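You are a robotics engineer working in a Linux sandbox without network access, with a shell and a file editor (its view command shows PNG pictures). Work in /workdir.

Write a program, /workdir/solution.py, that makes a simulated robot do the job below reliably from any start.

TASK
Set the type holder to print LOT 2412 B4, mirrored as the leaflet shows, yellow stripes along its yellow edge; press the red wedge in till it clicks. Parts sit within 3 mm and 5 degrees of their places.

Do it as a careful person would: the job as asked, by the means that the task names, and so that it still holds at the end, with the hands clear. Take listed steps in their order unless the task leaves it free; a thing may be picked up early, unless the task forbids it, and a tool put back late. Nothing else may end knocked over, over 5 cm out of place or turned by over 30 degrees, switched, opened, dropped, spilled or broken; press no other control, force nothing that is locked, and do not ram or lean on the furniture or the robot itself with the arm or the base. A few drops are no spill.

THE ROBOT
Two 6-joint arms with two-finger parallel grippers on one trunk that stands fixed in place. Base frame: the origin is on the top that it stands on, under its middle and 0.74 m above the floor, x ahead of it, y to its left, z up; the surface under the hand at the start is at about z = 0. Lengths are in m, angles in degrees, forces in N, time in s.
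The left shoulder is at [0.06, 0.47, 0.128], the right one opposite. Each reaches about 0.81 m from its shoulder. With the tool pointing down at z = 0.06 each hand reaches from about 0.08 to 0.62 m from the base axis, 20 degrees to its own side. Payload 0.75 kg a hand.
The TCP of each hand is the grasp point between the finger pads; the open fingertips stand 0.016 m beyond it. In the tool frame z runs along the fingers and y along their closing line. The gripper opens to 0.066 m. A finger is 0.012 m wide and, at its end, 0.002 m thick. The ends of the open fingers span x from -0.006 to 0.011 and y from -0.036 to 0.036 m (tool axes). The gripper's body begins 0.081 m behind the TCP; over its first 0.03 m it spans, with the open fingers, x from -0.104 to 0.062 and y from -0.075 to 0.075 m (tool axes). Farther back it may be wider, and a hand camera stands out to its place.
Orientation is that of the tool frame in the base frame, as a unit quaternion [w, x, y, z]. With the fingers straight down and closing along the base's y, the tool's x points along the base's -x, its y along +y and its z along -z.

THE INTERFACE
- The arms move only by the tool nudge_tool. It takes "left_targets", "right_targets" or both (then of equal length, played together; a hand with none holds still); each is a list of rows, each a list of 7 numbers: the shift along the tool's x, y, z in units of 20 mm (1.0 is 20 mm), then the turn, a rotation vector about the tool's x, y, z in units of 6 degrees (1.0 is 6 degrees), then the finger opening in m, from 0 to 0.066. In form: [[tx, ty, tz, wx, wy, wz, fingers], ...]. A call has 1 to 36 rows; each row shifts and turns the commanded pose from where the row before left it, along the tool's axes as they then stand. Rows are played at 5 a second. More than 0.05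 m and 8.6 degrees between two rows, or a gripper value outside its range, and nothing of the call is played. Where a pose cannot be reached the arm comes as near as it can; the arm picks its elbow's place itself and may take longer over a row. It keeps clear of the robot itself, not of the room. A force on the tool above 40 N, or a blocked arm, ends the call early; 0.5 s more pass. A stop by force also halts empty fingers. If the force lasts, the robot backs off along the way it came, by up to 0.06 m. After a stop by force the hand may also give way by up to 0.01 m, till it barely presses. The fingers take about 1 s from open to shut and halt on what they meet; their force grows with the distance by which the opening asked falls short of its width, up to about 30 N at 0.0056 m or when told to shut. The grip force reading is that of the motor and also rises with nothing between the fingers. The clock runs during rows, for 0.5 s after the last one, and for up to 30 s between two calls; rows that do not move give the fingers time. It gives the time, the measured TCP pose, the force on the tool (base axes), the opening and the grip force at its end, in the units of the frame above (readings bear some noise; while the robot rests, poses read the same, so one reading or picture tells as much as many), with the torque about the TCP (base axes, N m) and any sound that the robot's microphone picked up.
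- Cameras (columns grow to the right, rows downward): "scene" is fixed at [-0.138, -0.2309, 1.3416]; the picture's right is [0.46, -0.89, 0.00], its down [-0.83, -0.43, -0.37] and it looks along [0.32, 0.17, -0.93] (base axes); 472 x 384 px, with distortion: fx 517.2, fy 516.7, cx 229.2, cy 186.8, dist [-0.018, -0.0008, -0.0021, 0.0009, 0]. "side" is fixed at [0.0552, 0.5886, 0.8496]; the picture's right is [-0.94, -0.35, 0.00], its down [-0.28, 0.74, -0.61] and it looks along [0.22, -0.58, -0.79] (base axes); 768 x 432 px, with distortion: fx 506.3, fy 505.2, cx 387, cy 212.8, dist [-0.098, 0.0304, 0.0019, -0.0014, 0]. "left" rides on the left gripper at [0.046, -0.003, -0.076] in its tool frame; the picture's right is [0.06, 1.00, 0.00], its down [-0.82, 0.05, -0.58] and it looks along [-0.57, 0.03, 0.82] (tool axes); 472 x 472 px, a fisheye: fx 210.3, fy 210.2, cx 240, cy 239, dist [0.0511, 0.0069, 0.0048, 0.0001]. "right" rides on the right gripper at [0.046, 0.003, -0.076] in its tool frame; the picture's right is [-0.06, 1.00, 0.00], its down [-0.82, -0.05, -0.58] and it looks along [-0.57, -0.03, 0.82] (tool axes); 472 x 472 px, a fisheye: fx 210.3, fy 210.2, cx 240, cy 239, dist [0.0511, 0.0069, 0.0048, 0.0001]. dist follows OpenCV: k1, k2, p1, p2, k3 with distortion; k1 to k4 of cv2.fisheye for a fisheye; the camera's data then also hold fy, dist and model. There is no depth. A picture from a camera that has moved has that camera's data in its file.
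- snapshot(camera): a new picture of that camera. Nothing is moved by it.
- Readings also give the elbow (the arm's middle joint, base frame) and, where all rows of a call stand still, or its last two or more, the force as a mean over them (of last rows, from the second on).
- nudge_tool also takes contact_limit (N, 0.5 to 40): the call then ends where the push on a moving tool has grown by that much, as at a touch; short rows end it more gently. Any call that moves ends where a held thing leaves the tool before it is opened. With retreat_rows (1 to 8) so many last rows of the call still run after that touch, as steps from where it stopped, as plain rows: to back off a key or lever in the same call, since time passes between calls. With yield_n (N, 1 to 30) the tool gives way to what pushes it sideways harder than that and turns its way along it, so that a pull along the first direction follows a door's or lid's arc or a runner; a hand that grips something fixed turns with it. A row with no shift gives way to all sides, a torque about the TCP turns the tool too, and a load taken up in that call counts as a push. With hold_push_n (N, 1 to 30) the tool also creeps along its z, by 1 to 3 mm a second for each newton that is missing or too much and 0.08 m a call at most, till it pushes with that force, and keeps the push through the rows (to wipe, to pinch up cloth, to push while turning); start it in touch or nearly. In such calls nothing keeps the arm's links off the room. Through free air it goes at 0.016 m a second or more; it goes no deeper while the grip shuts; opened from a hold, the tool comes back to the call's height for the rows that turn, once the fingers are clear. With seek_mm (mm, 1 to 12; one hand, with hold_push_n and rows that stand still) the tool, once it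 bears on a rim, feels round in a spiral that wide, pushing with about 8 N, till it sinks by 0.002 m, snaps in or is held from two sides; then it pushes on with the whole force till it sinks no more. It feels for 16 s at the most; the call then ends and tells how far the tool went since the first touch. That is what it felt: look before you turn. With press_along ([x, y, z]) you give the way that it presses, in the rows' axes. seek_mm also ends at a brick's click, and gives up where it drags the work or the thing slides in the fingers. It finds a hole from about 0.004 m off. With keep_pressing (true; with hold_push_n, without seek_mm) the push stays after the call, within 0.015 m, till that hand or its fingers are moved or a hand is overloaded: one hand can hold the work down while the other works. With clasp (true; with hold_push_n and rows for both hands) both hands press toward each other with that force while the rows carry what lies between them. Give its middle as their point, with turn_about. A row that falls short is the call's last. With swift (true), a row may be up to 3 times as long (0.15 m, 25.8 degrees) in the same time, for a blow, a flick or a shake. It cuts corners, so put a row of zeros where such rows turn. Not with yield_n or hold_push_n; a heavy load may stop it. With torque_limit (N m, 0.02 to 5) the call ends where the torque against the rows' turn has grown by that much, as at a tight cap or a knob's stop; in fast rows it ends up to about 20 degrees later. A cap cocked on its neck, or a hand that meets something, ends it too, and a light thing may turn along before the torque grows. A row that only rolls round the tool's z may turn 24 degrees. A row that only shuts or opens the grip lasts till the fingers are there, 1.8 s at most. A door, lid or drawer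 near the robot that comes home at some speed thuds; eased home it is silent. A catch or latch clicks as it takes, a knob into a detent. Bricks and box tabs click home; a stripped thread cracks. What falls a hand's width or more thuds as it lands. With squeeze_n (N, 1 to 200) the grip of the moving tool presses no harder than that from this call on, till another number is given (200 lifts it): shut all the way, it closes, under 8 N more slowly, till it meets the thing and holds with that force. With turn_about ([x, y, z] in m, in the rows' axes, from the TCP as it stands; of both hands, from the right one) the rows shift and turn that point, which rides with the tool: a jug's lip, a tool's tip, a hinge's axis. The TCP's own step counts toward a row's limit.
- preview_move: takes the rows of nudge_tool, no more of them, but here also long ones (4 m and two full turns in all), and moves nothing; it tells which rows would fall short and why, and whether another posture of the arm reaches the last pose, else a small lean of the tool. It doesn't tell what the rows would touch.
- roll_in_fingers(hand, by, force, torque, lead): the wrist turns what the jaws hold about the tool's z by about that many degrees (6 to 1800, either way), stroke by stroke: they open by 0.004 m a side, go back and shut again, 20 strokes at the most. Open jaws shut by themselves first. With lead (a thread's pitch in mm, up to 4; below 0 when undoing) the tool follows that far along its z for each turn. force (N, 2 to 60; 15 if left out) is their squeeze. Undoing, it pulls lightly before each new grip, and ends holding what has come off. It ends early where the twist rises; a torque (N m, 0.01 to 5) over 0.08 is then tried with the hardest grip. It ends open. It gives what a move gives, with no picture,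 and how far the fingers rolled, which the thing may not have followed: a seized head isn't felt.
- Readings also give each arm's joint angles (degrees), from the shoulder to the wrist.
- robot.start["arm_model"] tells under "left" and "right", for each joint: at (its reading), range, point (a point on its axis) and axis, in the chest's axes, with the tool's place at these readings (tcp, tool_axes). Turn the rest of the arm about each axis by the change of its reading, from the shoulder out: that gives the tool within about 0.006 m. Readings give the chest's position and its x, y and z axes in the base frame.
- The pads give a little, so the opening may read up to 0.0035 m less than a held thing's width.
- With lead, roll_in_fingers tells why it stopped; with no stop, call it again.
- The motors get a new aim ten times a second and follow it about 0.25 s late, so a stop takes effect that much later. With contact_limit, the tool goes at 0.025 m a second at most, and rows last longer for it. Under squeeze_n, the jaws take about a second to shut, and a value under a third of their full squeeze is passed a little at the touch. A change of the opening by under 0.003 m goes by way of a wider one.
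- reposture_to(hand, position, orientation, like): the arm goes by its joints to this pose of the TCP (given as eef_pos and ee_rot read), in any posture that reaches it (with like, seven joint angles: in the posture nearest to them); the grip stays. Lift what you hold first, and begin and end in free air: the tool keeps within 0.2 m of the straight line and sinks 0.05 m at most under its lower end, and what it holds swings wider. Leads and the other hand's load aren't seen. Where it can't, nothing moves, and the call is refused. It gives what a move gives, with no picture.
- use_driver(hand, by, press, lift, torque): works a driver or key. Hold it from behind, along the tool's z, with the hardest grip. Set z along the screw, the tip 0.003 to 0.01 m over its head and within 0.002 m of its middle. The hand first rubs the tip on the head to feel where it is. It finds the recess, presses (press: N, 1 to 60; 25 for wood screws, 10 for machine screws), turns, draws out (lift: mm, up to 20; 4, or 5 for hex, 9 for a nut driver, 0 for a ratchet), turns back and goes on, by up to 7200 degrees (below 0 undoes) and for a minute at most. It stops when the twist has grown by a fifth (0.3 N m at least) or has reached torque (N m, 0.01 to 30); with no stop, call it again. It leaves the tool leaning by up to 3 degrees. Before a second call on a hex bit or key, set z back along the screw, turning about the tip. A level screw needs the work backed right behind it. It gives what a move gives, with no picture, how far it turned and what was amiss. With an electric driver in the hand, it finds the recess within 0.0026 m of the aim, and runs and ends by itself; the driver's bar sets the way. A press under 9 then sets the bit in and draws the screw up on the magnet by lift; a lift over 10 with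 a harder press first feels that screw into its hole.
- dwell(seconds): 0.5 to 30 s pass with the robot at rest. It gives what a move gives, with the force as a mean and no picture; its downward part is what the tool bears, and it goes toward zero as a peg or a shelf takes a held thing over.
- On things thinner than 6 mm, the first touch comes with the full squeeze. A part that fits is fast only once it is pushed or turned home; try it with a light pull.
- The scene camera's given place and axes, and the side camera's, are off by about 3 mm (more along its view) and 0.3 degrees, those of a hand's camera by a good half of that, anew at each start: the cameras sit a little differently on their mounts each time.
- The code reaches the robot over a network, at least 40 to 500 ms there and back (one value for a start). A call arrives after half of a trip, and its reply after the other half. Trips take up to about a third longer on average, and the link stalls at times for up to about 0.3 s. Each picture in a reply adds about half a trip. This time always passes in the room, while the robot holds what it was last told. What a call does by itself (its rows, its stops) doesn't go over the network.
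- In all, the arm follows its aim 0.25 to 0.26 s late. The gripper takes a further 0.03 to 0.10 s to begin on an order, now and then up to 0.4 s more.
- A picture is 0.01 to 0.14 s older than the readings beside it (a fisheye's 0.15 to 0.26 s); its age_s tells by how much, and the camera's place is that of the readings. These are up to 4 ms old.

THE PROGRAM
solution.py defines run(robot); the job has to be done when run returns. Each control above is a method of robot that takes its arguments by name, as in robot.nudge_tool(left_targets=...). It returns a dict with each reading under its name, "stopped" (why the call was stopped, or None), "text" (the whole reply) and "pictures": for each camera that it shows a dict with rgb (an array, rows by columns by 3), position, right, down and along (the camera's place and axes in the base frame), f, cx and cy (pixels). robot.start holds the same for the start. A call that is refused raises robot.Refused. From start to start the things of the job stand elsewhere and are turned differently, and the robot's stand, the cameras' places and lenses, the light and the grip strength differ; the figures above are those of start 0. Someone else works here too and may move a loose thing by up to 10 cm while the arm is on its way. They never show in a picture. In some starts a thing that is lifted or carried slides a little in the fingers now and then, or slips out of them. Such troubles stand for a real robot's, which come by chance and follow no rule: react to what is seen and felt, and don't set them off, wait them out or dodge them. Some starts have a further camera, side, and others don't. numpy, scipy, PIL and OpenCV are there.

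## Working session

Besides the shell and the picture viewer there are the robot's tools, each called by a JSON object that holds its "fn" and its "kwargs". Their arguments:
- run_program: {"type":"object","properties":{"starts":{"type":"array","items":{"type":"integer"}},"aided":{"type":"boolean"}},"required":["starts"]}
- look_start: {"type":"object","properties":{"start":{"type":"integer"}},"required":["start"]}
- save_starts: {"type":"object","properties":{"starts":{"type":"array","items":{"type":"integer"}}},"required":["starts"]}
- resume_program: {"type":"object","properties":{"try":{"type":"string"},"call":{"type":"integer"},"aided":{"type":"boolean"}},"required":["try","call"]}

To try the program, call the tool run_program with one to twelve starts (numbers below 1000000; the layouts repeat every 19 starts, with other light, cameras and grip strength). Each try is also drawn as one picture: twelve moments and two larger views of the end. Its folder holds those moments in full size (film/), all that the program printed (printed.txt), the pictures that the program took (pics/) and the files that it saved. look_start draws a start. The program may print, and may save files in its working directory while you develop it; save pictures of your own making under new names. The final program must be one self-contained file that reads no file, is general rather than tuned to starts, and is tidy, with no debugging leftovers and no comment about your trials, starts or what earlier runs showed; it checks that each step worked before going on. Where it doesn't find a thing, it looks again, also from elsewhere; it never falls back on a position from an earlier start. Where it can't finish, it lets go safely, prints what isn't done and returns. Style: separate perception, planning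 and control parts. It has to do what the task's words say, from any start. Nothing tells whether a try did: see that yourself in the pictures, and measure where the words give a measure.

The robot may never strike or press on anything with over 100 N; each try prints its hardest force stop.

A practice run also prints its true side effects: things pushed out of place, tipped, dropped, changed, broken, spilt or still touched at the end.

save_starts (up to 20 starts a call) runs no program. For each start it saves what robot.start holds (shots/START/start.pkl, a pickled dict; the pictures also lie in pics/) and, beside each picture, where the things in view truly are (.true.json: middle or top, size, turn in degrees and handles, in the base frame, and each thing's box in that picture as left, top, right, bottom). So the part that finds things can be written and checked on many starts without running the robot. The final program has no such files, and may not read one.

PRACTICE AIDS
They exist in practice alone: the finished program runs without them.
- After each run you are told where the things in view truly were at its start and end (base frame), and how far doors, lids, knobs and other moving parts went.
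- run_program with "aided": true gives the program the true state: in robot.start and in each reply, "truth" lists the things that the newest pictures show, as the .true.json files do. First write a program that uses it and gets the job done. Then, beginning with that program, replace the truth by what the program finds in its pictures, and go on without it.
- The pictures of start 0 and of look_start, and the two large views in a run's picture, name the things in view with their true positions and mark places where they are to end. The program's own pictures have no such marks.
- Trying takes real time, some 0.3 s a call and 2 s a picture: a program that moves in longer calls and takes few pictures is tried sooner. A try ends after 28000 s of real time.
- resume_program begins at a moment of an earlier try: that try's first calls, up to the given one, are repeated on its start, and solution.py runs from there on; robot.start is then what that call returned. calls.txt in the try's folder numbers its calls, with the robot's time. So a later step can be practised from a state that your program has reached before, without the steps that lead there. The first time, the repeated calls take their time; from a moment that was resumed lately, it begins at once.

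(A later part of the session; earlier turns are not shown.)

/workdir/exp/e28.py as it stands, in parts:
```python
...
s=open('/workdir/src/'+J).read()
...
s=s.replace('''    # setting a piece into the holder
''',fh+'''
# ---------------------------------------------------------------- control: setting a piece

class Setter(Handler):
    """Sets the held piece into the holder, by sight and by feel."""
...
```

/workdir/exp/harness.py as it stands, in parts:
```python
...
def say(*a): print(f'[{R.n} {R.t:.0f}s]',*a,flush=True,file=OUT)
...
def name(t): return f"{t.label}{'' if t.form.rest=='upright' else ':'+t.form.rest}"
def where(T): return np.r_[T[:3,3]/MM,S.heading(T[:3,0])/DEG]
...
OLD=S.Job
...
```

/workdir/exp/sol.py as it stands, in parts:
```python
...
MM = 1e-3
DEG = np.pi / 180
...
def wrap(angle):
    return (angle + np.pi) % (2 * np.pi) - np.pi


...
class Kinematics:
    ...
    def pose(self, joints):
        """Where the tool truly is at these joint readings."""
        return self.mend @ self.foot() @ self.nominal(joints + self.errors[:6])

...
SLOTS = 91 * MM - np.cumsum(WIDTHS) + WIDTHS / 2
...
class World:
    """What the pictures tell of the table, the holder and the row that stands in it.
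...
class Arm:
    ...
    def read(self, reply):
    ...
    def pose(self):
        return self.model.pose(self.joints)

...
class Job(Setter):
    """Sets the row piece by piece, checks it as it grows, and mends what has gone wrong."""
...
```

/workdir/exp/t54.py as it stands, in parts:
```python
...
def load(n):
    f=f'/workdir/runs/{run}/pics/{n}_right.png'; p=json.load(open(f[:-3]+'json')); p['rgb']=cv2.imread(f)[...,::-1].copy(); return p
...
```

```bash
cd /workdir && wc -l src/* && cat src/j_job.py
```

```text
   158 src/a_geom.py
   105 src/b_arm.py
   188 src/c_looks.py
   260 src/d_sight.py
   382 src/e_find.py
   155 src/f_map.py
   216 src/g_world.py
   327 src/h_plan.py
   105 src/i_arm.py
   580 src/j_job.py
  2476 total


# ---------------------------------------------------------------- control: moving and looking

class Setback(Exception):
    """A step did not work. The job goes on from what can be seen."""


class Unfinished(Exception):
    """The job cannot go on."""


class Hands:
    """Both arms, of which one works at a time while the other is parked."""

    def __init__(self, robot):
        self.robot, self.sounds = robot, []
        arms = [Arm(robot, hand, self.sounds) for hand in ("left", "right")]
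        self.arms = {arm.model: arm for arm in arms}
        self.world = World(robot.start, list(self.arms))
        self.planner = Planner(self.world, {arm.model: arm.permits for arm in arms})
        self.active, self.load = None, None
        for arm in arms:
            self.world.take_in(arm.model, arm.joints, arm.width, None, robot.start["pictures"][arm.hand])

    @property
    def locked(self):
        """Whether the wedge has clicked in, and has not come out since."""
        return self.sounds[-1:] == ["snap"]

    def look(self):
        arm = self.active
        picture = self.robot.snapshot(camera=arm.hand)["pictures"][arm.hand]
        return self.world.take_in(arm.model, arm.joints, arm.width, self.load, picture)

    @property
    def seat(self):
        """Pose of the held piece in the tool frame."""
        return self.active.model.camera_mount() @ self.load.seen

    def tool_boxes(self):
        held = [self.load.thing.form.box(self.seat)] if self.load else []
        return hand_boxes(max(self.active.width, self.active.opening)) + held

    def follow(self, route, free=True):
        arm = self.active
        played = arm.follow(route, free)
        if self.load and arm.width < 5 * MM:
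            self.world.traces[self.load.thing.label] = arm.pose[:3, 3]
            self.load, self.world.unchecked = None, 0
            raise Setback("the piece has left the fingers")
        if not played or free and np.linalg.norm(difference(arm.model.pose(route[-1][0]), arm.pose)[:3]) > 0.025:
            self.planner.failures.append((arm.model, route[-1][0]))
            raise Setback(f"the {arm.hand} arm did not get there ({arm.stopped or 'held back'})")

    def glide(self, pose, stride=5 * MM, free=True):
        """A short move of the tool."""
        joints = self.active.model.joints_for(pose)
        if joints is None or np.abs(joints - self.active.joints).max() > 40 * DEG:
            self.planner.failures.append((self.active.model, self.active.joints))
            raise Setback("a pose is out of reach")
        self.follow([(joints, stride)], free)

    def lower(self, pose, stride):
        """Takes the tool down to a pose, or onto what is in its way. Asks for more where it stops short of both."""
        arm, deeper = self.active, 0.0
        for _ in range(3):
            self.glide(moved(pose, -Z * deeper), stride, False)
            short = arm.pose[2, 3] - pose[2, 3]
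            if short < 1 * MM or arm.force[2] > 5 or self.locked:
                return
            deeper += min(short, 3.5 * MM)

    def touch_down(self, pose, most):
        """Takes the tool on down from a pose, by `most` at the most, till it is felt to bear. Returns the pose last asked for."""
        for deeper in np.arange(0.8 * MM, most, 1.5 * MM):
            self.glide(moved(pose, -Z * deeper), 2 * MM, False)
            if self.active.force[2] > 4:
                break
        return moved(pose, -Z * deeper)

    def rise(self):
        """Takes the tool straight up to where it can travel, drawing it in a little if that is out of reach."""
        arm = self.active
        pose = raised(arm.pose)
        if pose[2, 3] > arm.pose[2, 3] + 8 * MM:
            inward = unit((arm.model.shoulder - pose[:3, 3]) * (1, 1, 0))
            poses = [moved(pose, inward * shift) for shift in (0, 0.005, 0.015, 0.04)]
            self.glide(next((pose for pose in poses if arm.model.joints_for(pose) is not None), pose), 12 * MM)

    def travel(self, model, joints, opening=0.066):
        """Takes an arm through free air to these joint angles, after parking the other one. Empty fingers open on the way."""
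        for other in self.arms if self.active is None or self.active.model is not model else ():
            if other is not model and np.abs(self.arms[other].joints - self.planner.parking(other)).max() > 15 * DEG:
                self.active = self.arms[other]
                self.travel(other, self.planner.parking(other))
        self.active = arm = self.arms[model]
        self.rise()
        arm.opening = arm.opening if self.load else opening
        route = None if joints is None else self.planner.route(model, arm.joints, joints, self.tool_boxes())
        if route is None:
            self.planner.failures += [(model, joints)] * (joints is not None)
            raise Setback("no free way there")
        arm.settle()
        self.follow([(stop, 0.03 if self.load else 0.04) for stop in route])

    def approach(self, model, pose, opening):
        """Brings the open fingers from above to just over a pose."""
        self.travel(model, model.joints_for(raised(pose)), opening)
        self.glide(moved(pose, Z * 0.024), 8 * MM)

    def view(self, point, aim, appeal=lambda camera: 0, models=None):
        """Looks at a point from a new side."""
        if self.load:
            choice = self.planner.viewpoint([self.active.model], point, aim, appeal, self.tool_boxes())
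        else:
            choice = self.planner.viewpoint(models or list(self.arms), point, aim, appeal)
        if choice is None:
            return None
        self.travel(*choice)
        return self.look()


# ---------------------------------------------------------------- control: searching

class Searcher(Hands):
    """Takes the hand cameras round the table till a thing is found."""

    def __init__(self, robot):
        super().__init__(robot)
        self.surveyed, self.calibrated, self.inspected = False, [], []

    def search(self, model):
        """Looks at the most promising ground on this arm's side that is still to be searched."""
        joints, point = self.planner.search_view(model, self.world.unseen * (GROUND[:, 1] * model.shoulder[1] > -0.02))
        if joints is not None:
            self.travel(model, joints)
            self.look()
        self.world.unseen[ground_distance(point) < 0.03] = 0

    def calibrate(self, model):
        """Shows the holder to an arm's camera from several sides, once it has been found."""
        if self.world.holder is not None and model not in self.calibrated:
            for count, aim in enumerate(np.array([(0.03, 0, 0.15), (0.06, 0.05, 0.12), (0.02, -0.04, 0.1)] * 2)):
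                if count < 3 or self.world.calibration.holder_looks(model) <= ROUGH_LOOKS:
                    self.view(self.world.holder.latest[:3, 3], aim, models=[model])
            self.calibrated.append(model)

    def survey(self):
        """Calibrates the arms and searches the table till all things are found."""
        world = self.world
        for model in self.arms:
            self.calibrate(model)
            for _ in range(14):
                if world.unseen[GROUND[:, 1] * model.shoulder[1] > 0].sum() > 25 and (world.missing() or world.holder is None):
                    self.search(model)
                    self.calibrate(model)
        self.find_holder()
        for model in self.arms:
            self.calibrate(model)
        world.note_furniture()
        self.surveyed = True

    def search_on(self):
        world = self.world
        if not world.unseen.any():
            world.unseen[:] = 1
        side = GROUND[np.argmax(world.unseen), 1] + 1e-6
        self.search(next(model for model in self.arms if model.shoulder[1] * side > 0))

    def find_holder(self):
        for attempt in range(14):
            holder = self.world.holder
            if holder is not None and holder.misses == 0:
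                return
            if holder is not None and attempt < 3:
                self.view(holder.latest[:3, 3], np.array([0.046, 0, 0.19]))
            elif not self.load:
                self.search_on()
        raise (Setback if self.load else Unfinished)("the holder is not to be found")

    def inspect(self, thing):
        """Looks closely at a piece; at a lying one from the sides to which its face may be turned."""
        point = thing.box.pose[:3, 3]
        self.inspected.append(point)
        if thing.form.rest in ("side", "end"):
            front = thing.latest[:3, 0]
            self.view(point, np.array([-0.05, 0, 0.075]), lambda camera: 6 * abs(unit(camera[:3, 3] - point) @ front))
        else:
            self.view(point, np.array([0.02, 0, 0.08]))

    def inspections(self, thing):
        return sum(bool(thing.box.holds(point, 0.01)) for point in self.inspected)

    def find_piece(self, label):
        """The pieces that bear this label, or else a type that must be turned over to be read."""
        world = self.world
        for _ in range(60):
            if world.labelled(label):
                world.unseen[world.unseen > 1] = 0
                return world.labelled(label)
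            unread = sorted(world.labelled(None), key=lambda thing: -thing.clarity) if label in GLYPHS else []
            unsure = [thing for thing in world.pieces if thing.resembles(label) and not self.inspections(thing)]
            if unread and self.inspections(unread[0]) < (1 if unread[0].faced or unread[0].form.rest == "down" else 4):
                self.inspect(unread[0])
            elif unread:
                return unread[:1]
            elif label in world.traces or None in world.traces:
                world.suspect(world.traces.pop(label if label in world.traces else None))
            elif unsure and world.unseen.max() <= 1:
                self.inspect(unsure[0])
            else:
                self.search_on()
        raise Unfinished(f"no '{label}' is to be found")


# ---------------------------------------------------------------- control: handling a piece

class Handler(Searcher):
    """Picks pieces up and puts them down on the table."""

    def pick(self, transfer):
        """Grips a piece and lifts it. Returns False if a close look calls for a new plan."""
        world, thing, grip, model = self.world, transfer.thing, transfer.grip, transfer.model
        label, arm = thing.label, self.arms[model]

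        def as_planned():
            view = self.look()
            if thing.view is not view and thing in world.pieces and view.shows(thing.box.corners()).mean() > 0.5:
                thing.misses += 1
            if thing not in world.pieces:
                self.planner.failures.append((model, arm.joints))
                return False
            cost = self.planner.stance(model, grip.on(thing.latest), grip.opening, self.planner.obstacles(thing))
            return thing.label == label and cost < np.inf

        self.approach(model, grip.on(thing.latest), grip.opening)
        if not as_planned():
            return False
        if thing.misses:
            self.planner.failures.append((model, arm.joints))
            world.forget(thing)
            return False
        for heights in (14, 6, 0), (6, 0), (6, 0):
            for height in heights:
                self.glide(moved(grip.on(thing.latest), Z * height * MM))
            if not as_planned():
                return False
            miss = np.abs(difference(grip.on(thing.latest), arm.pose))
            if (miss < np.r_[np.array([1.8, 2.5, 1.8]) * MM, np.array([3, 5, 5]) * DEG]).all():
                break
        else:
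            self.planner.failures.append((model, arm.joints))
            raise Setback("the fingers do not get round the piece")
        arm.set_fingers(0)
        seat = inverse(arm.pose) @ thing.latest
        world.forget(thing)
        if not -3.5 * MM < arm.width - grip.width < (1.5 + 22 * abs(grip.swing)) * MM:
            arm.set_fingers(grip.opening)
            raise Setback("the grip does not have the piece's width")
        squared = frame(grip.tool[:3, :3].T, seat[:3, 3] * (1, 0, 1))
        self.load = Load(thing, inverse(model.camera_mount()) @ squared, transfer.goal)
        self.rise()
        return True

    def drag(self, thing):
        """Slides a piece that no grip fits into the open under the shut fingertips, unless a look from above finds it gone."""
        way = None if self.planner.any_picks(thing) else self.planner.drag(thing)
        if way is None:
            return
        _, model, tool, shift = way
        self.travel(model, model.joints_for(raised(thing.latest @ tool)))
        self.look()
        if thing in self.world.pieces and not thing.misses:
            self.active.set_fingers(0)
            for height, stride in np.array([(24, 8), (14, 5), (7, 5), (3, 4)]) * MM:
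                self.glide(moved(thing.latest @ tool, Z * height), stride)
            pressed = self.touch_down(thing.latest @ tool, 6 * MM)
            self.glide(moved(pressed, shift - 1 * MM * Z), 3 * MM, False)
            self.rise()

    def release(self):
        arm = self.active
        arm.set_fingers(min(arm.width + 10 * MM, 0.066))
        self.load = None
        self.rise()

    def put_down(self, transfer):
        """Sets the held piece down on the table. If it touches early at a second place too, it hangs lower than thought."""
        model, thing, goal = self.active.model, self.load.thing, transfer.goal
        self.travel(model, model.joints_for(raised(goal @ inverse(self.seat))))
        self.look()
        opening = self.active.width + 8 * MM
        pose, obstacles = off_table(goal @ inverse(self.seat), opening), self.planner.obstacles()
        room = Box(frame(None, thing.form.box(goal).pose[:3, 3]), np.array([0.019, 0.019, 0.002]))
        if gaps([room], obstacles[1:]).min() < 0 or self.planner.stance(model, pose, opening, obstacles) == np.inf:
            raise Setback("the place for the piece is not free")
        for height, stride in np.array([(19, 8), (12, 4), (5, 4)]) * MM:
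            self.glide(moved(pose, Z * height), stride)
            if self.active.force[2] > 5 and not self.load.balked:
                self.load.balked = True
                self.world.shunned.append(goal[:3, 3])
                raise Setback("something lies under the piece")
        self.touch_down(pose, 10 * MM)
        self.release()
        self.world.traces[thing.label] = goal[:3, 3]
        self.look()
        for _ in range(2):
            if not any(apart(piece.latest, goal) < 0.025 for piece in self.world.pieces):
                self.view(goal[:3, 3], np.array([0.03, 0, 0.1]), models=[model])

    def let_down(self):
        """Lowers the held piece onto whatever is under it, and lets go."""
        thing, arm = self.load.thing, self.active
        height = thing.form.box(arm.pose @ self.seat).corners()[:, 2].min()
        self.lower(off_table(moved(arm.pose, -Z * height), arm.width), 4 * MM)
        self.world.traces[thing.label], self.world.unchecked = arm.pose[:3, 3], 0
        self.release()

    def free_hand(self):
        """Lifts the hand, and puts down what it still holds."""
        if self.active is None:
            return
        if self.load and self.locked:
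            self.world.add_to_row(SLOTS[-1])
            self.release()
        self.rise()
        if self.load:
            arm, opening = self.active, self.active.width + 10 * MM
            grip = Grip(off_table(inverse(self.seat), opening), arm.width, opening, 0)
            transfer = self.planner.set_down(self.load.thing, [(0, arm.model, grip)], arm.pose[:3, 3], lambda spot: 0)
            if transfer is None:
                self.let_down()
            else:
                self.put_down(transfer)


# ---------------------------------------------------------------- control: setting a piece

class Setter(Handler):
    """Sets the held piece into the holder, by sight and by feel."""

    @property
    def place(self):
        """Where the foot of the held piece is in the holder."""
        return apply(inverse(self.world.holder.latest), (self.active.pose @ self.seat)[:3, 3])

    def at_slot(self, x, height, across=0.0):
        """The tool pose that has the foot of the held piece at this place in the holder."""
        return self.planner.slot_pose(x, across, height) @ self.load.goal @ inverse(self.seat)

    def look_at_slot(self, afresh=True):
        """Looks at the held piece and the holder. Returns whether the holder is still about where it was."""
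        world = self.world
        if afresh:
            world.loosen_holder()
        before, view = world.holder.latest, self.look()
        if not self.load.visible:
            raise Setback("the piece does not show in the fingers")
        if world.holder.view is not view:
            world.holder.misses += 1
        world.read_row(view)
        shift = np.abs(difference(before, world.holder.latest))
        return world.holder.misses == 0 and (shift < np.repeat([6 * MM, 6 * DEG], 3)).all()

    def enter_channel(self, x, free=True):
        """Lowers the held piece between the channel's walls, feeling across them if it lands on one. Returns whether it did."""
        self.glide(self.at_slot(x, RIM + 1.5 * MM), 1.5 * MM, free)
        self.lower(self.at_slot(x, RIM - 5 * MM), 2 * MM)
        if self.place[2] > ENTERED:
            if not self.look_at_slot() or self.place[2] > RIM + 3.5 * MM:
                return False
            for across in -np.sign(self.place[1]) * np.array([1.2, 2.4, 3.6, 4.8, 0, -1.6, -3.2, -4.8]) * MM:
                if self.place[2] > ENTERED:
                    self.glide(self.at_slot(x, RIM - 5 * MM, across), 1 * MM, False)
        if self.place[2] > ENTERED:
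            return False
        self.glide(self.at_slot(x, FLOOR + 0.8 * MM, self.place[1]), 2.5 * MM, False)
        return True

    def set_piece(self, slot):
        """From over the rim, sets the held piece into the channel and pushes it against the row. Returns whether it is there."""
        if not self.look_at_slot(afresh=False) or not self.enter_channel(self.world.entry(SIDE_GAP)):
            return False
        self.lower(self.at_slot(slot + 0.3 * MM, FLOOR + 0.8 * MM, self.place[1]), 1.5 * MM)
        if not self.look_at_slot():
            return False
        x, y, _ = self.place
        self.touch_down(self.at_slot(x - 0.5 * MM, FLOOR, y), 4.5 * MM)
        return self.place[2] < ENTERED and abs(y) < 2.5 * MM

    def set_wedge(self, slot):
        """From over the rim, closes up the row with the held wedge and presses that down. Returns whether it has clicked."""
        arm = self.active
        self.glide(self.at_slot(slot - 0.5 * MM, RIM + 4 * MM), 1.5 * MM, False)
        if self.look_at_slot() and self.enter_channel(slot - 0.8 * MM, False):
            for force in 8, 12, 16, 20, 24:
                if not self.locked:
                    arm.bear(0.8 * (arm.force * (0.5, 0.5, 1) - Z * force))
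        for _ in range(2):
            if arm.force[2] > 6:
                arm.bear(0.8 * (arm.force * (0.5, 0.5, 1) - Z * 2))
        return self.locked

    def insert(self):
        """Takes the held piece to the next slot, and leaves it there."""
        world, arm = self.world, self.active
        wedge, slot = self.load.thing.form.kind == "wedge", SLOTS[len(world.row)]
        world.unchecked = max(len(world.row) - 1, 0)
        for _ in range(4):
            self.find_holder()
            goal = self.at_slot(world.entry(SIDE_GAP), FLOOR)
            if self.planner.stance(arm.model, goal, arm.width + 8 * MM, self.planner.obstacles(holder=False)) == np.inf:
                break
            self.travel(arm.model, arm.model.joints_for(raised(goal)))
            if not self.look_at_slot():
                continue
            for height in 22, 14, 7:
                self.glide(self.at_slot(world.entry(SIDE_GAP), RIM + height * MM))
            if self.set_wedge(slot) if wedge else self.set_piece(slot):
                world.unchecked = 0 if ROW[len(world.row) + 1:] == ["wedge"] else len(world.row)
                world.add_to_row(slot if wedge else self.place[0])
                return self.release()
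            x, y, z = self.place
            if not wedge and x > world.entry(SIDE_GAP / 2):
                self.glide(self.at_slot(world.entry(SIDE_GAP), z, y), 2 * MM, False)
            self.rise()
        raise Setback("the piece does not go into the holder")


# ---------------------------------------------------------------- control: the job

class Job(Setter):
    """Sets the row piece by piece, checks it as it grows, and mends what has gone wrong."""

    def __init__(self, robot):
        super().__init__(robot)
        self.astray, self.troubled = [], False

    def check_row(self, first):
        """Looks at the row from this piece on till each has shown to stand right. Returns those that keep showing wrong."""
        world = self.world
        votes = dict.fromkeys(range(first, len(world.row)), 0)
        world.loosen_holder()
        view = self.look()
        for looks_left in range(3 + len(votes) // 6, -1, -1):
            if view is not None and world.holder.view is view:
                for index, verdict in enumerate(world.read_row(view)):
                    if index in votes and verdict is not None:
                        votes[index] += (4 if ROW[index] in GLYPHS else 1) if verdict else -1
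                votes = {index: vote for index, vote in votes.items() if vote <= 0}
            if not votes or not looks_left:
                break
            self.find_holder()
            middle = np.mean([world.row[index] for index in list(votes)[:5]])
            view = self.view(apply(world.holder.latest, [middle, 0, 0.03]), np.array([0.035, 0, 0.07]))
        return [index for index, vote in votes.items() if vote < -1]

    def look_for_stray(self):
        """Looks along the empty channel, then from right over what shows there. Returns its place and reach, or None."""
        stray = self.world.entry(0) / 2 - 0.04, 0
        for height in 0.1, 0.075:
            self.find_holder()
            holder = self.world.holder.latest
            view = self.view(apply(holder, [stray[0], 0, RIM]), np.array([0.046, 0, height]),
                             lambda camera: 30 * abs(camera[:3, 0] @ holder[:3, 1]))
            stray = view and self.world.stray(view)
            if stray is None:
                break
        return stray

    def take_out(self, x, reach):
        """Grips whatever lies at this place in the channel, and puts it on the table. Returns whether there was anything."""
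        opening = 0.044 if reach < 17 * MM else 0.064
        way = self.planner.stray_grip(x, opening)
        if way is None:
            return False
        model, grip = way
        arm = self.arms[model]
        self.approach(model, grip.on(self.planner.slot_pose(x)), opening)
        view = self.look()
        if self.world.holder.view is not view:
            raise Setback("the holder does not show")
        pose = self.planner.slot_pose(x)
        for height in 14, 6, -0.5:
            self.glide(moved(grip.on(pose), Z * height * MM), free=height > 10)
        if opening < 0.05:
            self.touch_down(moved(grip.on(pose), -2 * MM * Z), 4.5 * MM)
        arm.set_fingers(0)
        gripped = 6 * MM < arm.width < 42 * MM
        if gripped:
            self.load = Load(Thing(FORMS["type"][0], pose, pose, None, pose), inverse(grip.tool @ model.camera_mount()), None)
        else:
            arm.set_fingers(opening)
        self.free_hand()
        return gripped

    def put_right(self):
        """Checks the unchecked part of the row and the channel beyond it, and takes out what does not belong there."""
        world, wary, misses = self.world, self.troubled, 0
        for _ in range(2 * len(ROW)):
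            wrong = self.check_row(world.unchecked)
            for label, x in world.contents()[min(wrong):] if wrong else ():
                print(f"Setting '{label}' anew")
                world.traces[label] = self.planner.slot_pose(x)[:3, 3]
                world.row.pop()
            world.unchecked = max(len(world.row) - 1, 0)
            wary = wary or wrong or world.stray(world.views[-1])
            stray = self.look_for_stray() if wary else None
            misses += stray is not None and not self.take_out(*stray)
            if stray is None or misses > 1:
                break
        world.unchecked, self.troubled = None, False

    def advance(self):
        """Brings the next piece of the row one step nearer to its slot."""
        self.find_holder()
        if self.world.unchecked is not None:
            self.put_right()
        label = ROW[len(self.world.row)]
        things = self.find_piece(label)
        transfer = cheapest(filter(None, (self.planner.next_transfer(thing) for thing in things)))
        if transfer is None:
            self.drag(things[0])
            for thing in set(things) & set(self.world.pieces):
                self.world.forget(thing)
            raise Setback(f"no way to move '{label}'")
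        if not self.pick(transfer):
            return
        if transfer.slotted:
            self.insert()
        else:
            self.put_down(transfer)

    def work(self):
        setbacks = []
        while len(setbacks) < 30 and setbacks.count(len(self.world.row)) < 10:
            try:
                self.free_hand()
                if not self.surveyed:
                    self.survey()
                for _ in range(60):
                    if len(self.world.row) == len(ROW):
                        self.astray = self.check_row(0)
                        return
                    self.advance()
                break
            except Setback as setback:
                print("Trying again:", setback)
                setbacks.append(len(self.world.row))
                self.troubled = True
        raise Unfinished("too many steps have failed")

    def retire(self):
        """Lets go of whatever is held, at last on the spot, and takes both hands away."""
        for attempt in range(4):
            try:
                if self.load and attempt > 1:
                    self.let_down()
                self.free_hand()
                for model in sorted(self.arms, key=lambda model: self.arms[model] is not self.active):
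                    self.travel(model, self.planner.parking(model))
                return
            except (Setback, Unfinished, self.robot.Refused) as trouble:
                print("While withdrawing:", trouble)

    def undone(self):
        faults = [f"'{ROW[index]}' does not stand right" for index in self.astray]
        faults += [f"'{label}' is not set" for label in ROW[len(self.world.row):]]
        return faults + ["the wedge has not clicked"] * (not self.locked)


def run(robot):
    job = Job(robot)
    try:
        job.work()
    except (Unfinished, robot.Refused, np.linalg.LinAlgError) as reason:
        print("Stopped:", reason)
    job.retire()
    print("Not done: " + ", ".join(job.undone()) if job.undone() else "Done: the row is set and the wedge has clicked.")
```

```bash
cd /workdir && cat exp/harness.py && ls runs | tail -15 && sed -n 175,200p runs/034_start1034/calls.txt | cut -c1-220; cat runs/034_start1034/printed.txt
```

```text
import pickle,time,sys,traceback,shutil,os,copy
import numpy as np
import sol as S
from sol import MM,DEG
np.set_printoptions(precision=1,suppress=True,linewidth=220,formatter={'float':'{:.1f}'.format,'int':str})
NAMES={'letter l':'L','letter o':'O','letter t':'T','letter b':'B','figure one':'1','figure two':'2','figure four':'4','figure three':'3','figure five':'5','figure seven':'7','figure eight':'8','brass':'space','lock':'wedge'}
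def label(t):
    for k,v in NAMES.items():
        if t['name'].startswith(k+' '): return v
def tpose(t):
    T=S.flat_frame(*t['centre'][:2],t['foot_top_z'][0],t['yaw']*DEG)
    return T@S.frame(None,(0,-0.037,0)) if 'holder' in t['name'] else T
def readlog(path):
    out=[]
    with open(path,'rb') as f:
        while True:
            try: out.append(pickle.load(f))
            except Exception: return out
class Stop(BaseException): pass
class Logger:
    def __init__(s,robot,start=None,n=0,write=True):
        s.robot=robot; s.start=start or robot.start; s.Refused=robot.Refused; s.n=n; s.t=0; s.truth=[]; s.f=open('log.pkl','wb') if write else None; s.put('start',{},s.start); s.t0=time.time(); s.pics=0
    def put(s,*e):
        if s.f: pickle.dump(e,s.f); s.f.flush()
    def call(s,name,kw):
        if name=='preview_move' and isinstance(s.robot,Replay) and s.robot.log[s.robot.i+1][0]!=name: return dict(text='')
        r=getattr(s.robot,name)(**kw); s.n+=1; s.put(name,kw,r); s.t=r.get('t',s.t)
        if name=='snapshot': s.truth=r.get('truth',[]); s.pics+=1; s.picture=r['pictures'][kw['camera']]
        elif name=='nudge_tool':
            extra=[l for l in r['text'].split('\n') if l and not l.startswith(('t:','left_','right_','chest','head')) and 'joints allow' not in l]
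            if extra or r['stopped']: say('TEXT',r['stopped'],extra)
        return r
    def nudge_tool(s,**kw): return s.call('nudge_tool',kw)
    def snapshot(s,**kw): return s.call('snapshot',kw)
    def preview_move(s,**kw): return s.call('preview_move',kw)
    def dwell(s,**kw): return s.call('dwell',kw)
class Replay:
    class Refused(Exception): pass
    def __init__(s,log): s.log=log; s.start=log[0][2]; s.i=0
    def __getattr__(s,name):
        def f(**kw):
            s.i+=1
            if s.i>=len(s.log): raise Stop('log ends')
            if s.log[s.i][0]!=name or list(kw)!=list(s.log[s.i][1]): raise Stop(f'diverged at {s.i}')
            return s.log[s.i][2]
        return f
R=None; JOB=None; HOOK=None; OPT={}
OUT=sys.stdout
def say(*a): print(f'[{R.n} {R.t:.0f}s]',*a,flush=True,file=OUT)
def echo(*a):
    say('PRINT',*a)
    if OUT is not sys.stdout: print(f'[{R.n}]',*a)
    if a[0]=='Trying again:':
        OPT['maxset']=OPT.get('maxset',99)-1
        if OPT['maxset']<=0: raise Stop('maxset')
S.print=echo
def name(t): return f"{t.label}{'' if t.form.rest=='upright' else ':'+t.form.rest}"
def where(T): return np.r_[T[:3,3]/MM,S.heading(T[:3,0])/DEG]
FORMS=[f for k in S.FORMS.values() for f in k]+[S.HOLDER]
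class P(pickle.Pickler):
    def persistent_id(s,o):
        if isinstance(o,S.Form): return FORMS.index(o)
        if isinstance(o,Logger): return 'robot'
        if isinstance(o,np.ndarray) and o.size>100000 and o.ndim==3: return 'big'
class U(pickle.Unpickler):
    def persistent_load(s,i): return R if i=='robot' else None if i=='big' else FORMS[i]
def wrap(cls,method,before=None,after=None):
    if not hasattr(cls,method): return
    old=getattr(cls,method)
    def new(self,*a,**k):
        if before: before(self,*a,**k)
        r=old(self,*a,**k)
        if after: after(self,r,*a,**k)
        return r
    new.__name__=method; setattr(cls,method,new)
def listing(w): return ' '.join(f'{name(t)}({t.latest[0,3]/MM:.0f},{t.latest[1,3]/MM:.0f},{t.latest[2,3]/MM:.0f})' for t in w.pieces)
def looked(job,view,*a,**k):
    w=job.world; arm=job.active; seen=[t for t in w.pieces if t.view is view]; H=w.holder
    msg=f"look#{R.pics} {sys._getframe(2).f_code.co_name[:6]} {arm.hand[0]} {(arm.pose[:3,3]/MM).round().astype(int)} d={view.doubt[0]/MM:.1f}/{view.doubt[1]/DEG:.2f} "+','.join(name(t) for t in seen)
    if H is not None and H.view is view: msg+=f' H{where(H.latest)}'
    elif H is not None and H.misses: msg+=' H-missed'
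    if job.load:
        P_=arm.pose@job.seat; msg+=f' load{"" if job.load.visible else " UNSEEN"} seat{job.seat[:3,3]/MM} p{np.arctan2(job.seat[0,2],-job.seat[2,2])/DEG:.0f}'
        if H is not None and H.view is view: msg+=f' inH{where(S.inverse(H.latest)@P_)}'
        th=[t for t in R.truth if 'holder' in t['name']]; tp=[t for t in R.truth if label(t)==job.load.thing.label and np.linalg.norm(np.array(t['centre'])-P_[:3,3])<.05]
        if th and tp and H is not None and H.view is view:
            t=min(tp,key=lambda t:np.linalg.norm(np.array(t['centre'])-P_[:3,3]-.011*S.Z)); f=job.load.thing.form
            e=(S.apply(S.inverse(H.latest)@P_,f.middle+(.8*MM if f.kind=='type' else .2*MM)*S.Z)-S.apply(S.inverse(tpose(th[0])),t['centre']))/MM; tilt=np.arccos(P_[2,2])/DEG
            msg+=f" err{e} tilt {tilt:.0f}/{t['tilt']}"+(' SLIDE' if np.abs(e).max()>3.2 or abs(tilt-t['tilt'])>5 else '')
    say(msg)
    if HOOK: HOOK(job,view)
    if R.pics>=OPT.get('maxpics',260): raise Stop('maxpics')
def advancing(job):
    if R.f:
        S.Job=OLD
        with open(f'ck{R.n}.pkl','wb') as f: P(f).dump(job)
    say('== advance',len(job.world.row),np.array(job.world.row)/MM-S.SLOTS[:len(job.world.row)]/MM,f'real {time.time()-R.t0:.0f}s cpu {time.process_time():.0f}s')
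    if len(job.world.row)>=OPT.get('upto',99): raise Stop('upto')
def picking(job,t):
    z=t.grip.tool[:3,2]; say(f"pick {name(t.thing)} {where(t.thing.latest)} {job.arms[t.model].hand} lean {np.arccos(-z[2])/DEG:.0f} swing {t.grip.swing/DEG:.0f} open {t.grip.opening/MM:.0f} cost {t.cost:.1f}",'-> slot' if t.slotted else f'-> {where(t.goal)} tilt {np.arccos(t.goal[2,2])/DEG:.0f}')
def glided(job,r,pose,*a,**k):
    if OPT.get('glides',True):
        arm=job.active; say('   glide',sys._getframe(2).f_code.co_name,f'z={pose[2,3]/MM:.1f} err(tool)',S.difference(pose,arm.pose)/np.repeat([MM,DEG],3),'F',arm.force,f'w {arm.width/MM:.1f}')
wrap(S.Job,'look',None,looked); wrap(S.Job,'advance',advancing); wrap(S.Job,'pick',picking); wrap(S.Job,'glide',None,glided)
wrap(S.Job,'survey',None,lambda job,r:say('surveyed',listing(job.world),'missing',job.world.missing(),'trays',[np.r_[where(t.pose)[[0,1,3]],2*t.half[:2]/MM] for t in job.world.trays],'leaflet',where(job.world.leaflet),job.world.leaflet_score,[m.errors/np.r_[[DEG]*6,[MM]*3,[DEG]*3,[MM]*3,[DEG]*3] for m in job.arms]))
wrap(S.World,'forget',lambda w,t:say('forget',name(t),where(t.latest)))
wrap(S.World,'read_row',None,lambda w,r,v:say('   row',''.join('?' if x is None else '+' if x else 'X' for x in r),(np.array(w.row)-S.SLOTS[:len(w.row)])/MM) if r else None)
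wrap(S.Arm,'set_fingers',None,lambda a,r,*k:say(f'   fingers {k[0]/MM:.0f} -> {a.width/MM:.1f}'))
wrap(S.Arm,'bear',None,lambda a,r,*k:say('   bear',k[0],'F',a.force,a.pose[:3,3]/MM))
wrap(S.World,'stray',None,lambda w,r,v:r and say('   stray',np.array(r)/MM))
wrap(S.Job,'take_out',lambda j,*a:say('take_out',np.array(a)/MM),lambda j,r,*a:say('took',r))
OLD=S.Job
def upgrade(job):
    job.surveyed=True
    if not hasattr(job,'sounds'):
        job.sounds=[]; job.astray=[]; job.__dict__.pop('locked',None)
        for a in job.arms.values(): a.sounds=job.sounds; a.stopped=None
        job.planner.permits={m:a.permits for m,a in job.arms.items()}
wrap(S.Arm,'permits',None,lambda a,r,st:say('   permits',r,a.model.pose(st[-1])[:3,3]/MM) if OPT.get('permits') else None)
S.Arm.new=S.Arm.permits
def run(robot,resume=None,write=True,patch=None,**opt):
    global R,JOB,OUT
    if write: OUT=open('trace.txt','w')
    OPT.update(opt)
    if write: shutil.copy(S.__file__,'sol.py')
    if patch: exec(open(patch).read(),globals())
    if resume:
        R=Logger(robot,n=resume[1],write=write); JOB=U(open(f'/workdir/runs/{resume[0]}/ck{resume[1]}.pkl','rb')).load(); upgrade(JOB); S.Job=lambda r:JOB
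    else:
        R=Logger(robot,write=write)
        def make(r):
            global JOB
            JOB=OLD(r); return JOB
        S.Job=make
    try: S.run(R)
    except Stop as e: echo('STOP',e)
    except Exception: traceback.print_exc(file=sys.stdout)
    echo(f'end real {time.time()-R.t0:.0f}s cpu {time.process_time():.0f}s pics {R.pics}')
032_start1024
033_start1019
033_start108
034_start1031
034_start1032
034_start1033
034_start1034
034_start1035
034_start1036
034_start1037
034_start1038
034_start1039
034_start1040
034_start1041
034_start1042
175 296.9 s nudge_tool
176 297.0 s snapshot
177 299.3 s nudge_tool
178 300.6 s nudge_tool
179 302.0 s nudge_tool
180 302.1 s snapshot
181 304.2 s nudge_tool
182 306.2 s nudge_tool
183 309.2 s nudge_tool
184 309.3 s snapshot
185 312.8 s nudge_tool
186 312.9 s snapshot
187 314.7 s preview_move
188 314.9 s preview_move
189 315.1 s preview_move
190 315.3 s preview_move
191 315.5 s preview_move
192 315.6 s preview_move
193 315.7 s preview_move
194 315.9 s preview_move
195 316.0 s preview_move
196 316.1 s preview_move
197 316.2 s preview_move
198 316.4 s preview_move
199 316.5 s preview_move
200 316.8 s preview_move
Trying again: the piece has left the fingers
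Trying again: the place for the piece is not free
Stopped: there is no place to put the held piece
While withdrawing: there is no place to put the held piece
While withdrawing: there is no place to put the held piece
Not done: 'space' is not set, 'B' is not set, '4' is not set, 'wedge' is not set, the wedge has not clicked
```

```bash
cd /workdir && cat src/g_world.py && cat src/i_arm.py
```

```text
# ---------------------------------------------------------------- perception: the state of the table

ROW = ["L", "O", "T", "space", "2", "4", "1", "2", "space", "B", "4", "wedge"]
WIDTHS = np.array([10 if label == "space" else 16 for label in ROW]) * MM
SLOTS = 91 * MM - np.cumsum(WIDTHS) + WIDTHS / 2

# Room that the arms keep out of: the robot's own stand, the back of the table and its far corners.
POLE = [span((-20, -20, 0), (20, 20, 900))] + column(0, 0, 45, 60)
ARM_FEET = [box for y in (-470, 470) for box in column(60, y, 98, 20) + [span((8, y - 52, 0), (112, y + 52, 170))]]
WALL = span((695, -900, 0), (900, 900, 900))
CORNERS = [span((x, 290 * side, 0), (900, 900 * side, top)) for x, top in ((565, 90), (600, 140)) for side in (-1, 1)]

ROUGH_LOOKS = 4
FAR_SIDE = flat_frame(0.47, 0, 0, -90 * DEG)
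GROUND = np.array([(x, y, 0.01) for x in np.arange(0, 0.57, 0.02) for y in np.arange(-0.56, 0.57, 0.02)])


def ground_distance(point):
    return np.linalg.norm((GROUND - point)[:, :2], axis=1)


@dataclass(eq=False)
class Load:
    """A piece in the fingers. `seen` is its pose to the hand's camera, `goal` that of its transfer."""
    thing: Thing
    seen: np.ndarray
    goal: np.ndarray
    visible: bool = False
    balked: bool = False


class World:
    """What the pictures tell of the table, the holder and the row that stands in it.

    `row` holds the places of the set pieces along the holder, of which those from index `unchecked` on are due for a check.
    `traces` tells where pieces were lost from sight, and `unseen` how urgently each point of the ground is to be searched.
    `shunned` holds places where something may lie that has not been made out.
    """

    def __init__(self, start, models):
        self.calibration = Calibration(models)
        scene = start["pictures"]["scene"]
        self.leaflet_score, self.leaflet = find_leaflet([View(scene, camera_frame(scene))], FAR_SIDE, 0.12, (37, 9))
        self.holder, self.pieces, self.trays, self.views = None, [], [], []
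        self.row, self.unchecked, self.traces, self.shunned = [], None, {}, []
        self.unseen = np.ones(len(GROUND))

    def fixtures(self):
        return leaflet_boxes(self.leaflet @ frame(None, -8 * MM * Y)) + POLE + ARM_FEET + [WALL]

    def covered(self, points):
        """Whether the points lie under the leaflet, whose print can pass for pieces."""
        return span((-212, 0, -50), (212, 400, 50)).placed(self.leaflet).holds(points)

    def contents(self):
        return list(zip(ROW, self.row))

    def holder_boxes(self):
        return [] if self.holder is None else holder_boxes(self.holder.latest) + row_boxes(self.holder.latest, self.contents())

    def entry(self, gap):
        """Where along the channel the next piece would stand, a gap away from the row."""
        return SLOTS[len(self.row)] - gap + min(0, self.row[-1] - SLOTS[len(self.row) - 1] if self.row else 0)

    def add_to_row(self, x):
        """Notes a new piece, which has pushed the others along."""
        self.row.append(x)
        shortfall = np.minimum(np.array(self.row) - SLOTS[:len(self.row)], 0)
        self.row = list(SLOTS[:len(self.row)] + np.maximum.accumulate(shortfall[::-1])[::-1])

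    def labelled(self, label):
        return [thing for thing in self.pieces if thing.label == label]

    def missing(self):
        wanted = ROW[len(self.row):]
        return [label for k, label in enumerate(wanted) if wanted[:k + 1].count(label) > len(self.labelled(label))]

    def suspect(self, point):
        """Marks the ground round a point as the first to be searched, the nearer the sooner."""
        distance = ground_distance(point)
        self.unseen = np.where(distance < 0.14, 10 + 100 * (distance < 0.04), np.minimum(self.unseen, 1))

    def forget(self, thing):
        self.pieces.remove(thing)
        self.traces[thing.label] = thing.latest[:3, 3]

    def loosen_holder(self):
        """Allows for the holder having shifted a little."""
        pose = self.holder.latest
        self.holder = Thing(HOLDER, pose, pose, np.array([3 * MM, 3 * MM, 0.05 * MM, 2 * DEG]), pose)

    def take_in(self, model, joints, width, load, picture):
        """Adds a hand camera's picture to the map and the calibration, and returns it as a view."""
        look = Look(model, joints)
        view = View(picture, look.camera(), self.calibration.doubt(look))
        if load is not None:
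            sighting = find_load(view, load.thing.form, load.seen, model.camera_mount(), self.holder_boxes()[:1])
            load.visible = sighting is not None
            load.seen = inverse(view.pose) @ sighting.pose if sighting else load.seen
            view.load = load.thing.form.box(load.seen)
        view.screens = [box for box in self.fixtures() if box.holds(view.eye, 0.4)]
        view.fingers = finger_outline(model.camera_mount(), width)
        pairs = []
        for note in self.note_holder, self.note_pieces:
            pairs += note(look, view)
            if len(pairs) > len(look.ties):
                self.adjust(look, view, pairs)
        model.mend = view.pose @ inverse(model.camera(joints)[0])
        self.note_ground(view)
        return view

    def adjust(self, look, view, pairs):
        """Corrects the view's pose and the things' places by the sightings paired with them."""
        for thing, sighting in pairs[len(look.ties):]:
            self.calibration.tie(look, thing, sighting)
        self.calibration.solve(2 if view.doubt[1] < 0.5 * DEG else 4)
        view.pose, view.doubt = look.camera(), self.calibration.doubt(look)
        for thing in filter(None, self.pieces + [self.holder]):
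            thing.latest = thing.pose
        for thing, sighting in pairs:
            thing.latest = levelled(sighting, view.pose, thing.pose)

    def note_holder(self, look, view):
        holder, shown = self.holder, 0
        if holder is not None and holder.misses == 0:
            points = apply(holder.latest, HOLDER.points)
            shown = np.mean(view.shows(points) & (np.linalg.norm(points - view.eye, axis=1) < 0.4))
            if shown < 0.15:
                return []
        find = find_holder if self.calibration.holder_looks(look.model) >= ROUGH_LOOKS else find_holder_roughly
        sighting = find(view, holder and holder.latest, self.contents())
        if sighting is None or holder is None or not self.calibration.agrees(look, holder, sighting):
            if sighting is None or not sighting.marked or sighting.shown < 0.3:
                if shown > 0.45:
                    holder.misses += 1
                return []
            self.holder = holder = Thing.at(sighting, 0, 0.05 * MM)
            holder.misses = 3
        whole = view.shows(apply(sighting.pose, HOLDER.points)).mean() > 0.7
        holder.misses, holder.view = 0 if whole else max(holder.misses - 1, 0), view
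        return [(holder, sighting)]

    def note_pieces(self, look, view):
        screens = self.holder_boxes()
        exposed = [thing for thing in self.pieces if plainly_shown(view, thing.box, screens)]
        tracked = [track(view, thing.form, thing.latest, screens) for thing in self.pieces
                   if np.linalg.norm(thing.latest[:3, 3] - view.eye) < SIGHT and view.shows(thing.box.corners()).mean() > 0.6]
        pairs = []
        for sighting in find_pieces(view, screens, list(filter(None, tracked))):
            thing = min(self.pieces, key=lambda thing: apart(thing.latest, sighting.pose), default=None)
            if thing is None or apart(thing.latest, sighting.pose) > 0.016 + view.doubt[0]:
                thing = None
            elif thing in dict(pairs):
                continue
            elif not self.same(look, thing, sighting):
                telling = thing in exposed or sighting.faced > thing.faced and sighting.form is thing.form
                if not telling and sighting.merit / sighting.distance < 0.8 * thing.clarity:
                    continue
                self.pieces.remove(thing)
                thing = None
            if thing is None:
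                thing = Thing.at(sighting, 2 * MM, 2.5 * MM)
                self.pieces.append(thing)
            thing.note(sighting, view)
            pairs.append((thing, sighting))
        for thing in exposed:
            if thing.view is not view and thing in self.pieces:
                thing.misses += 1 + (np.linalg.norm(thing.latest[:3, 3] - view.eye) < 0.19)
                if thing.misses > 1:
                    self.shunned.append(thing.latest[:3, 3])
                    self.forget(thing)
        return pairs

    def same(self, look, thing, sighting):
        """Whether a sighting shows this thing as it stood. Turns the sighting round to match where its ends look alike."""
        if sighting.form is not thing.form:
            return False
        if not sighting.form.directed and not sighting.faced and sighting.pose[:3, 0] @ thing.latest[:3, 0] < 0:
            sighting.turn_round()
        return sighting.pose[:3, 0] @ thing.latest[:3, 0] > 0.9 and self.calibration.agrees(look, thing, sighting)

    def note_ground(self, view):
        rays = GROUND - view.eye
        distance = np.linalg.norm(rays, axis=1)
        framed = np.all([view.frames(GROUND + 0.02 * way) for way in (X, -X, Y, -Y)], 0)
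        self.unseen[framed & view.shows(GROUND) & (distance < 0.31) & (-rays[:, 2] > 0.78 * distance)] = 0
        self.unseen[self.covered(GROUND) | np.any([box.holds(GROUND, 5 * MM) for box in self.fixtures()], 0)] = 0
        self.views = self.views[-24:] + [view]

    def note_furniture(self):
        """Finds the trays and the leaflet in the pictures so far, from their corrected poses."""
        views = [view for view in self.views if view.doubt[1] < 0.6 * DEG]
        if views:
            self.trays = find_trays(views, self.holder_boxes())
            for view in views:
                view.screens = POLE
            score, pose = find_leaflet(views, self.leaflet, *((0.02, (13, 5)) if self.leaflet_score > 0.3 else (0.12, (37, 9))))
            if score > 0.3:
                self.leaflet_score, self.leaflet = score, pose
                self.pieces = [thing for thing in self.pieces if not self.covered(thing.latest[:3, 3])]

    def stray(self, view):
        return find_stray(view, self.holder.latest, self.contents()) if self.holder.view is view else None

    def read_row(self, view):
        """Updates the places of the row's pieces. Tells for each whether it stands right, or None if it does not show."""
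        holder = self.holder.latest
        boxes, verdicts = row_boxes(holder, self.contents()), []
        for index, (label, x) in enumerate(self.contents()):
            screens = boxes[:index] + boxes[index + 1:]
            verdict, shift = check_slot(view, label, holder @ frame(None, (x, 0, FLOOR)), screens)
            self.row[index] = x + shift
            verdicts.append(verdict)
        return verdicts


# ---------------------------------------------------------------- control: one arm

class Arm:
    """Drives one arm in joint space and makes up for the way its soft joints trail their command."""

    LAG = np.array([0.13, 1.0, 0.4, 0.11, 0.2, 0.14]) * DEG
    STIFFNESS = np.array([150.0, 265.0, 250.0, 100.0, 100.0, 30.0])

    def __init__(self, robot, hand, sounds):
        self.robot, self.hand, self.sounds = robot, hand, sounds
        self.model = Kinematics(robot.start, hand)
        self.bias, self.way, self.opening = np.zeros(6), np.zeros(6), 0.066
        self.read(robot.start)
        self.command = self.joints.copy()

    def read(self, reply):
        w, x, y, z = reply[self.hand + "_ee_rot"]
        pose = frame(Rotation.from_quat([x, y, z, w]).as_matrix(), reply[self.hand + "_eef_pos"])
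        coarse = np.radians(reply[self.hand + "_joint angles"])[[0, 1, 3, 4, 5, 6]]
        fine = self.model.nominal_joints(pose, coarse)
        self.joints = coarse if fine is None else fine
        self.width = reply[self.hand + "_width"]
        self.force = np.array(reply[self.hand + "_ft_force"])
        self.sounds += re.findall("snap|pop", str(reply.get("heard")))
        self.stopped = reply.get("stopped") or "out of reach" * ("out of reach" in reply.get("text", ""))

    @property
    def pose(self):
        return self.model.pose(self.joints)

    def rows(self, commands):
        """The argument that takes the command through these joint angles."""
        poses = [self.model.nominal(joints) for joints in [self.command] + commands]
        steps = [difference(a, b) for a, b in zip(poses, poses[1:])]
        return {self.hand + "_targets": [(step / np.repeat([0.02, 6 * DEG], 3)).tolist() + [self.opening] for step in steps]}

    def play(self, commands):
        """Sends commanded joint angles. Returns whether all of them were played."""
        for first in range(0, len(commands), 36):
            part = commands[first:first + 36]
            self.read(self.robot.nudge_tool(**self.rows(part)))
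            self.command = part[-1]
            if self.stopped:
                self.command, self.way = self.joints + self.bias, np.zeros(6)
                return False
        return True

    def permits(self, stops):
        """Whether the robot, which keeps its own distance from itself, would reach the last two of these joint angles."""
        commands = [self.command]
        for stop in np.array(stops) + self.bias:
            count = min(int(np.abs(stop - commands[-1]).max() / (14 * DEG)) + 1, 36 // len(stops))
            commands += list(np.linspace(commands[-1], stop, count + 1)[1:])
        try:
            text = self.robot.preview_move(**self.rows(commands[1:]))["text"]
        except self.robot.Refused:
            return True
        short = re.search(r"fall short: row ([\d, ]+)", text)
        return short is None or max(map(int, re.findall(r"\d+", short.group(1)))) < len(commands) - 1 - count

    def between(self, start, end, stride):
        """Commands on the joint-space line from start to end, at most `stride` apart."""
        count = 1
        while True:
            commands = [start + (end - start) * (i / count) for i in range(count + 1)]
            poses = [self.model.nominal(joints) for joints in commands]
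            steps = np.array([difference(a, b) for a, b in zip(poses, poses[1:])])
            excess = max(np.linalg.norm(steps[:, :3], axis=1).max() / stride,
                         np.linalg.norm(steps[:, 3:], axis=1).max() / (8.3 * DEG))
            if excess <= 1:
                return commands[1:]
            count = max(count + 1, int(count * excess))

    def settle(self):
        """Puts half of the standing offset down to the command having drifted from its reckoning."""
        self.command, self.bias = self.command - self.bias / 2, self.bias / 2

    def follow(self, route, free=True):
        """Moves through (joints, stride) legs. In free air, the end shows the standing offset of each joint."""
        commands, command, joints = [], self.command, self.joints
        for goal, stride in route:
            way = np.where(np.abs(goal - joints) > 0.06 * DEG, np.sign(goal - joints), 0)
            taken_up = command + np.abs(way) * (way - self.way) * self.LAG
            end = np.where(way != 0, goal + self.bias + way * self.LAG, command)
            if np.abs(taken_up - command).max() > 0.1 * DEG:
                commands += self.between(command, taken_up, 0.045)
            commands += self.between(taken_up, end, stride)
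            command, joints, self.way = end, goal, np.where(way != 0, way, self.way)
        if not self.play(commands + [command]):
            return False
        if free:
            self.bias = np.where(way != 0, command - self.joints - way * self.LAG, self.bias)
        return True

    def bear(self, force):
        """Changes the force that the tool puts on what it touches, without steering it aside."""
        change = self.model.jacobian(self.joints)[:3].T @ force / self.STIFFNESS
        end = self.command + change
        return self.play(self.between(self.command, end, 0.004) + [end])

    def set_fingers(self, opening):
        self.opening = float(opening)
        return self.play([self.command])
```

```bash
cd /workdir && cat > exp/p1034.py <<'E'
# dev patch: a fresh job in the middle of an unaided run
class Shim:
    def __init__(s,r,start): s.r=r; s.start=start; s.Refused=r.Refused
    def __getattr__(s,n): return getattr(s.r,n)
_OLD=OLD
def OLD_(r):
    st=pickle.load(open('/workdir/shots/1034/start.pkl','rb'))
    job=_OLD(Shim(r,st)); job.robot=r; w=job.world
    for a in job.arms.values():
        a.robot=r; a.read(r.start); a.command=a.joints+a.bias; a.opening=.066; a.model.mend=S.IDENTITY
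    job.active=min(job.arms.values(),key=lambda a:np.linalg.norm(a.pose[:3,3]-np.array([.26,-.07,.1])))
    w.pieces=[]; w.unseen[:]=1; w.row=list(S.SLOTS[:3])
    say('fresh job',job.active.hand,job.active.pose[:3,3]/MM)
    return job
_run=run
import sol as S_
S.Job.__name__
_lab=S.World.labelled
def lab(w,label):
    r=_lab(w,label)
    if label=='space' and len(w.row)==3 and not OPT.get('tried'):
        near=[t for t in r if np.linalg.norm(t.latest[:2,3]-[.261,-.073])<.025]
        if near and JOB is not None and JOB.surveyed: return near
    return r
S.World.labelled=lab
wrap(S.Job,'let_down',lambda j:say('LET_DOWN'))
wrap(S.Job,'put_down',lambda j,t:say('PUT_DOWN',where(t.goal)))
wrap(S.Planner,'drag',None,lambda p,r,t:say('drag plan',name(t),where(t.latest),r and (r[0],r[3]/MM,np.arccos(-r[2][2,2])/DEG),f'cpu {time.process_time():.0f}'))
MAKE=OLD_
E
grep -n "JOB=OLD(r)" exp/harness.py && sed -i 's/JOB=OLD(r); return JOB/JOB=globals().get("MAKE",OLD)(r); return JOB/' exp/harness.py && cat exp/t54.py | head -40; ls shots/1034; python3 - <<'E'
import re
t=open('/workdir/runs/034_start1034/calls.txt').read().split('\n')
print(len(t)); print('\n'.join(t[-30:]))
E
```

```text
133:            JOB=OLD(r); return JOB
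import sys,glob,json,os,pickle; sys.path.insert(0,'/workdir/exp')
import numpy as np,cv2, sol as S
from sol import *
np.set_printoptions(precision=1,suppress=True,linewidth=200)
run='034_start1034'; start=pickle.load(open('/workdir/exp/sv_030_start1024.pkl','rb'))[0]; mount=Kinematics(start,'right').mount
def load(n):
    f=f'/workdir/runs/{run}/pics/{n}_right.png'; p=json.load(open(f[:-3]+'json')); p['rgb']=cv2.imread(f)[...,::-1].copy(); return p
row=list(zip(ROW,SLOTS))[:8]; H=flat_frame(.297,-.09,0,-90*DEG); V={}; last=None
for n,w in (503,.066),(509,.042),(513,.066),(610,.03),(614,.03),(617,.03),(622,.017):
    p=load(n); v=View(p,camera_frame(p),(0.02,3.6*DEG)); v.fingers=finger_outline(mount,w)
    s=find_holder_roughly(v,H,row)
    if s is None: print(n,'no holder'); continue
    v.pose=H@inverse(s.pose)@v.pose; v.doubt=(1*MM,.3*DEG); V[n]=v; screens=holder_boxes(H)+row_boxes(H,row)
    if n<622:
        tr=last and track(v,last.form,last.pose,screens)
        for x in find_pieces(v,screens,[tr] if tr else []):
            if x.form.kind=='space': last=x; print(n,x.form.rest,x.pose[:3,3]/MM,round(heading(x.pose[:3,0])/DEG),'tilt %.0f merit %.2f'%(np.arccos(x.pose[2,2])/DEG,x.merit))
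P=flat_frame(*last.pose[:3,3],heading(last.pose[:3,0])); seen=inverse(V[617].pose)@P
def low(seen): 
    tool=inverse(mount@seen); return min(b.placed(tool).corners()[:,2].min() for b in hand_boxes(.025))/MM,np.arccos(-tool[2,2])/DEG
print('as gripped: lowest finger, lean',low(seen))
v=V[622]; s=find_load(v,last.form,seen,mount,holder_boxes(H)[:1]); print('refit',s and (low(inverse(v.pose)@s.pose),s.support))
pics
start.pkl
579
550 764.9 s preview_move
551 765.1 s preview_move
552 765.2 s preview_move
553 765.3 s preview_move
554 765.5 s preview_move
555 765.6 s preview_move
556 765.7 s preview_move
557 766.2 s preview_move
558 766.4 s preview_move
559 766.5 s preview_move
560 772.9 s nudge_tool
561 775.1 s nudge_tool
562 775.3 s snapshot
563 777.8 s nudge_tool
564 779.2 s nudge_tool
565 780.4 s nudge_tool
566 780.5 s snapshot
567 783.2 s nudge_tool
568 784.6 s nudge_tool
569 784.7 s snapshot
570 786.8 s nudge_tool
571 789.1 s nudge_tool
572 790.7 s nudge_tool
573 790.9 s snapshot
574 801.4 s nudge_tool
575 802.4 s nudge_tool
576 804.8 s nudge_tool
577 811.1 s nudge_tool
578 812.3 s nudge_tool
```

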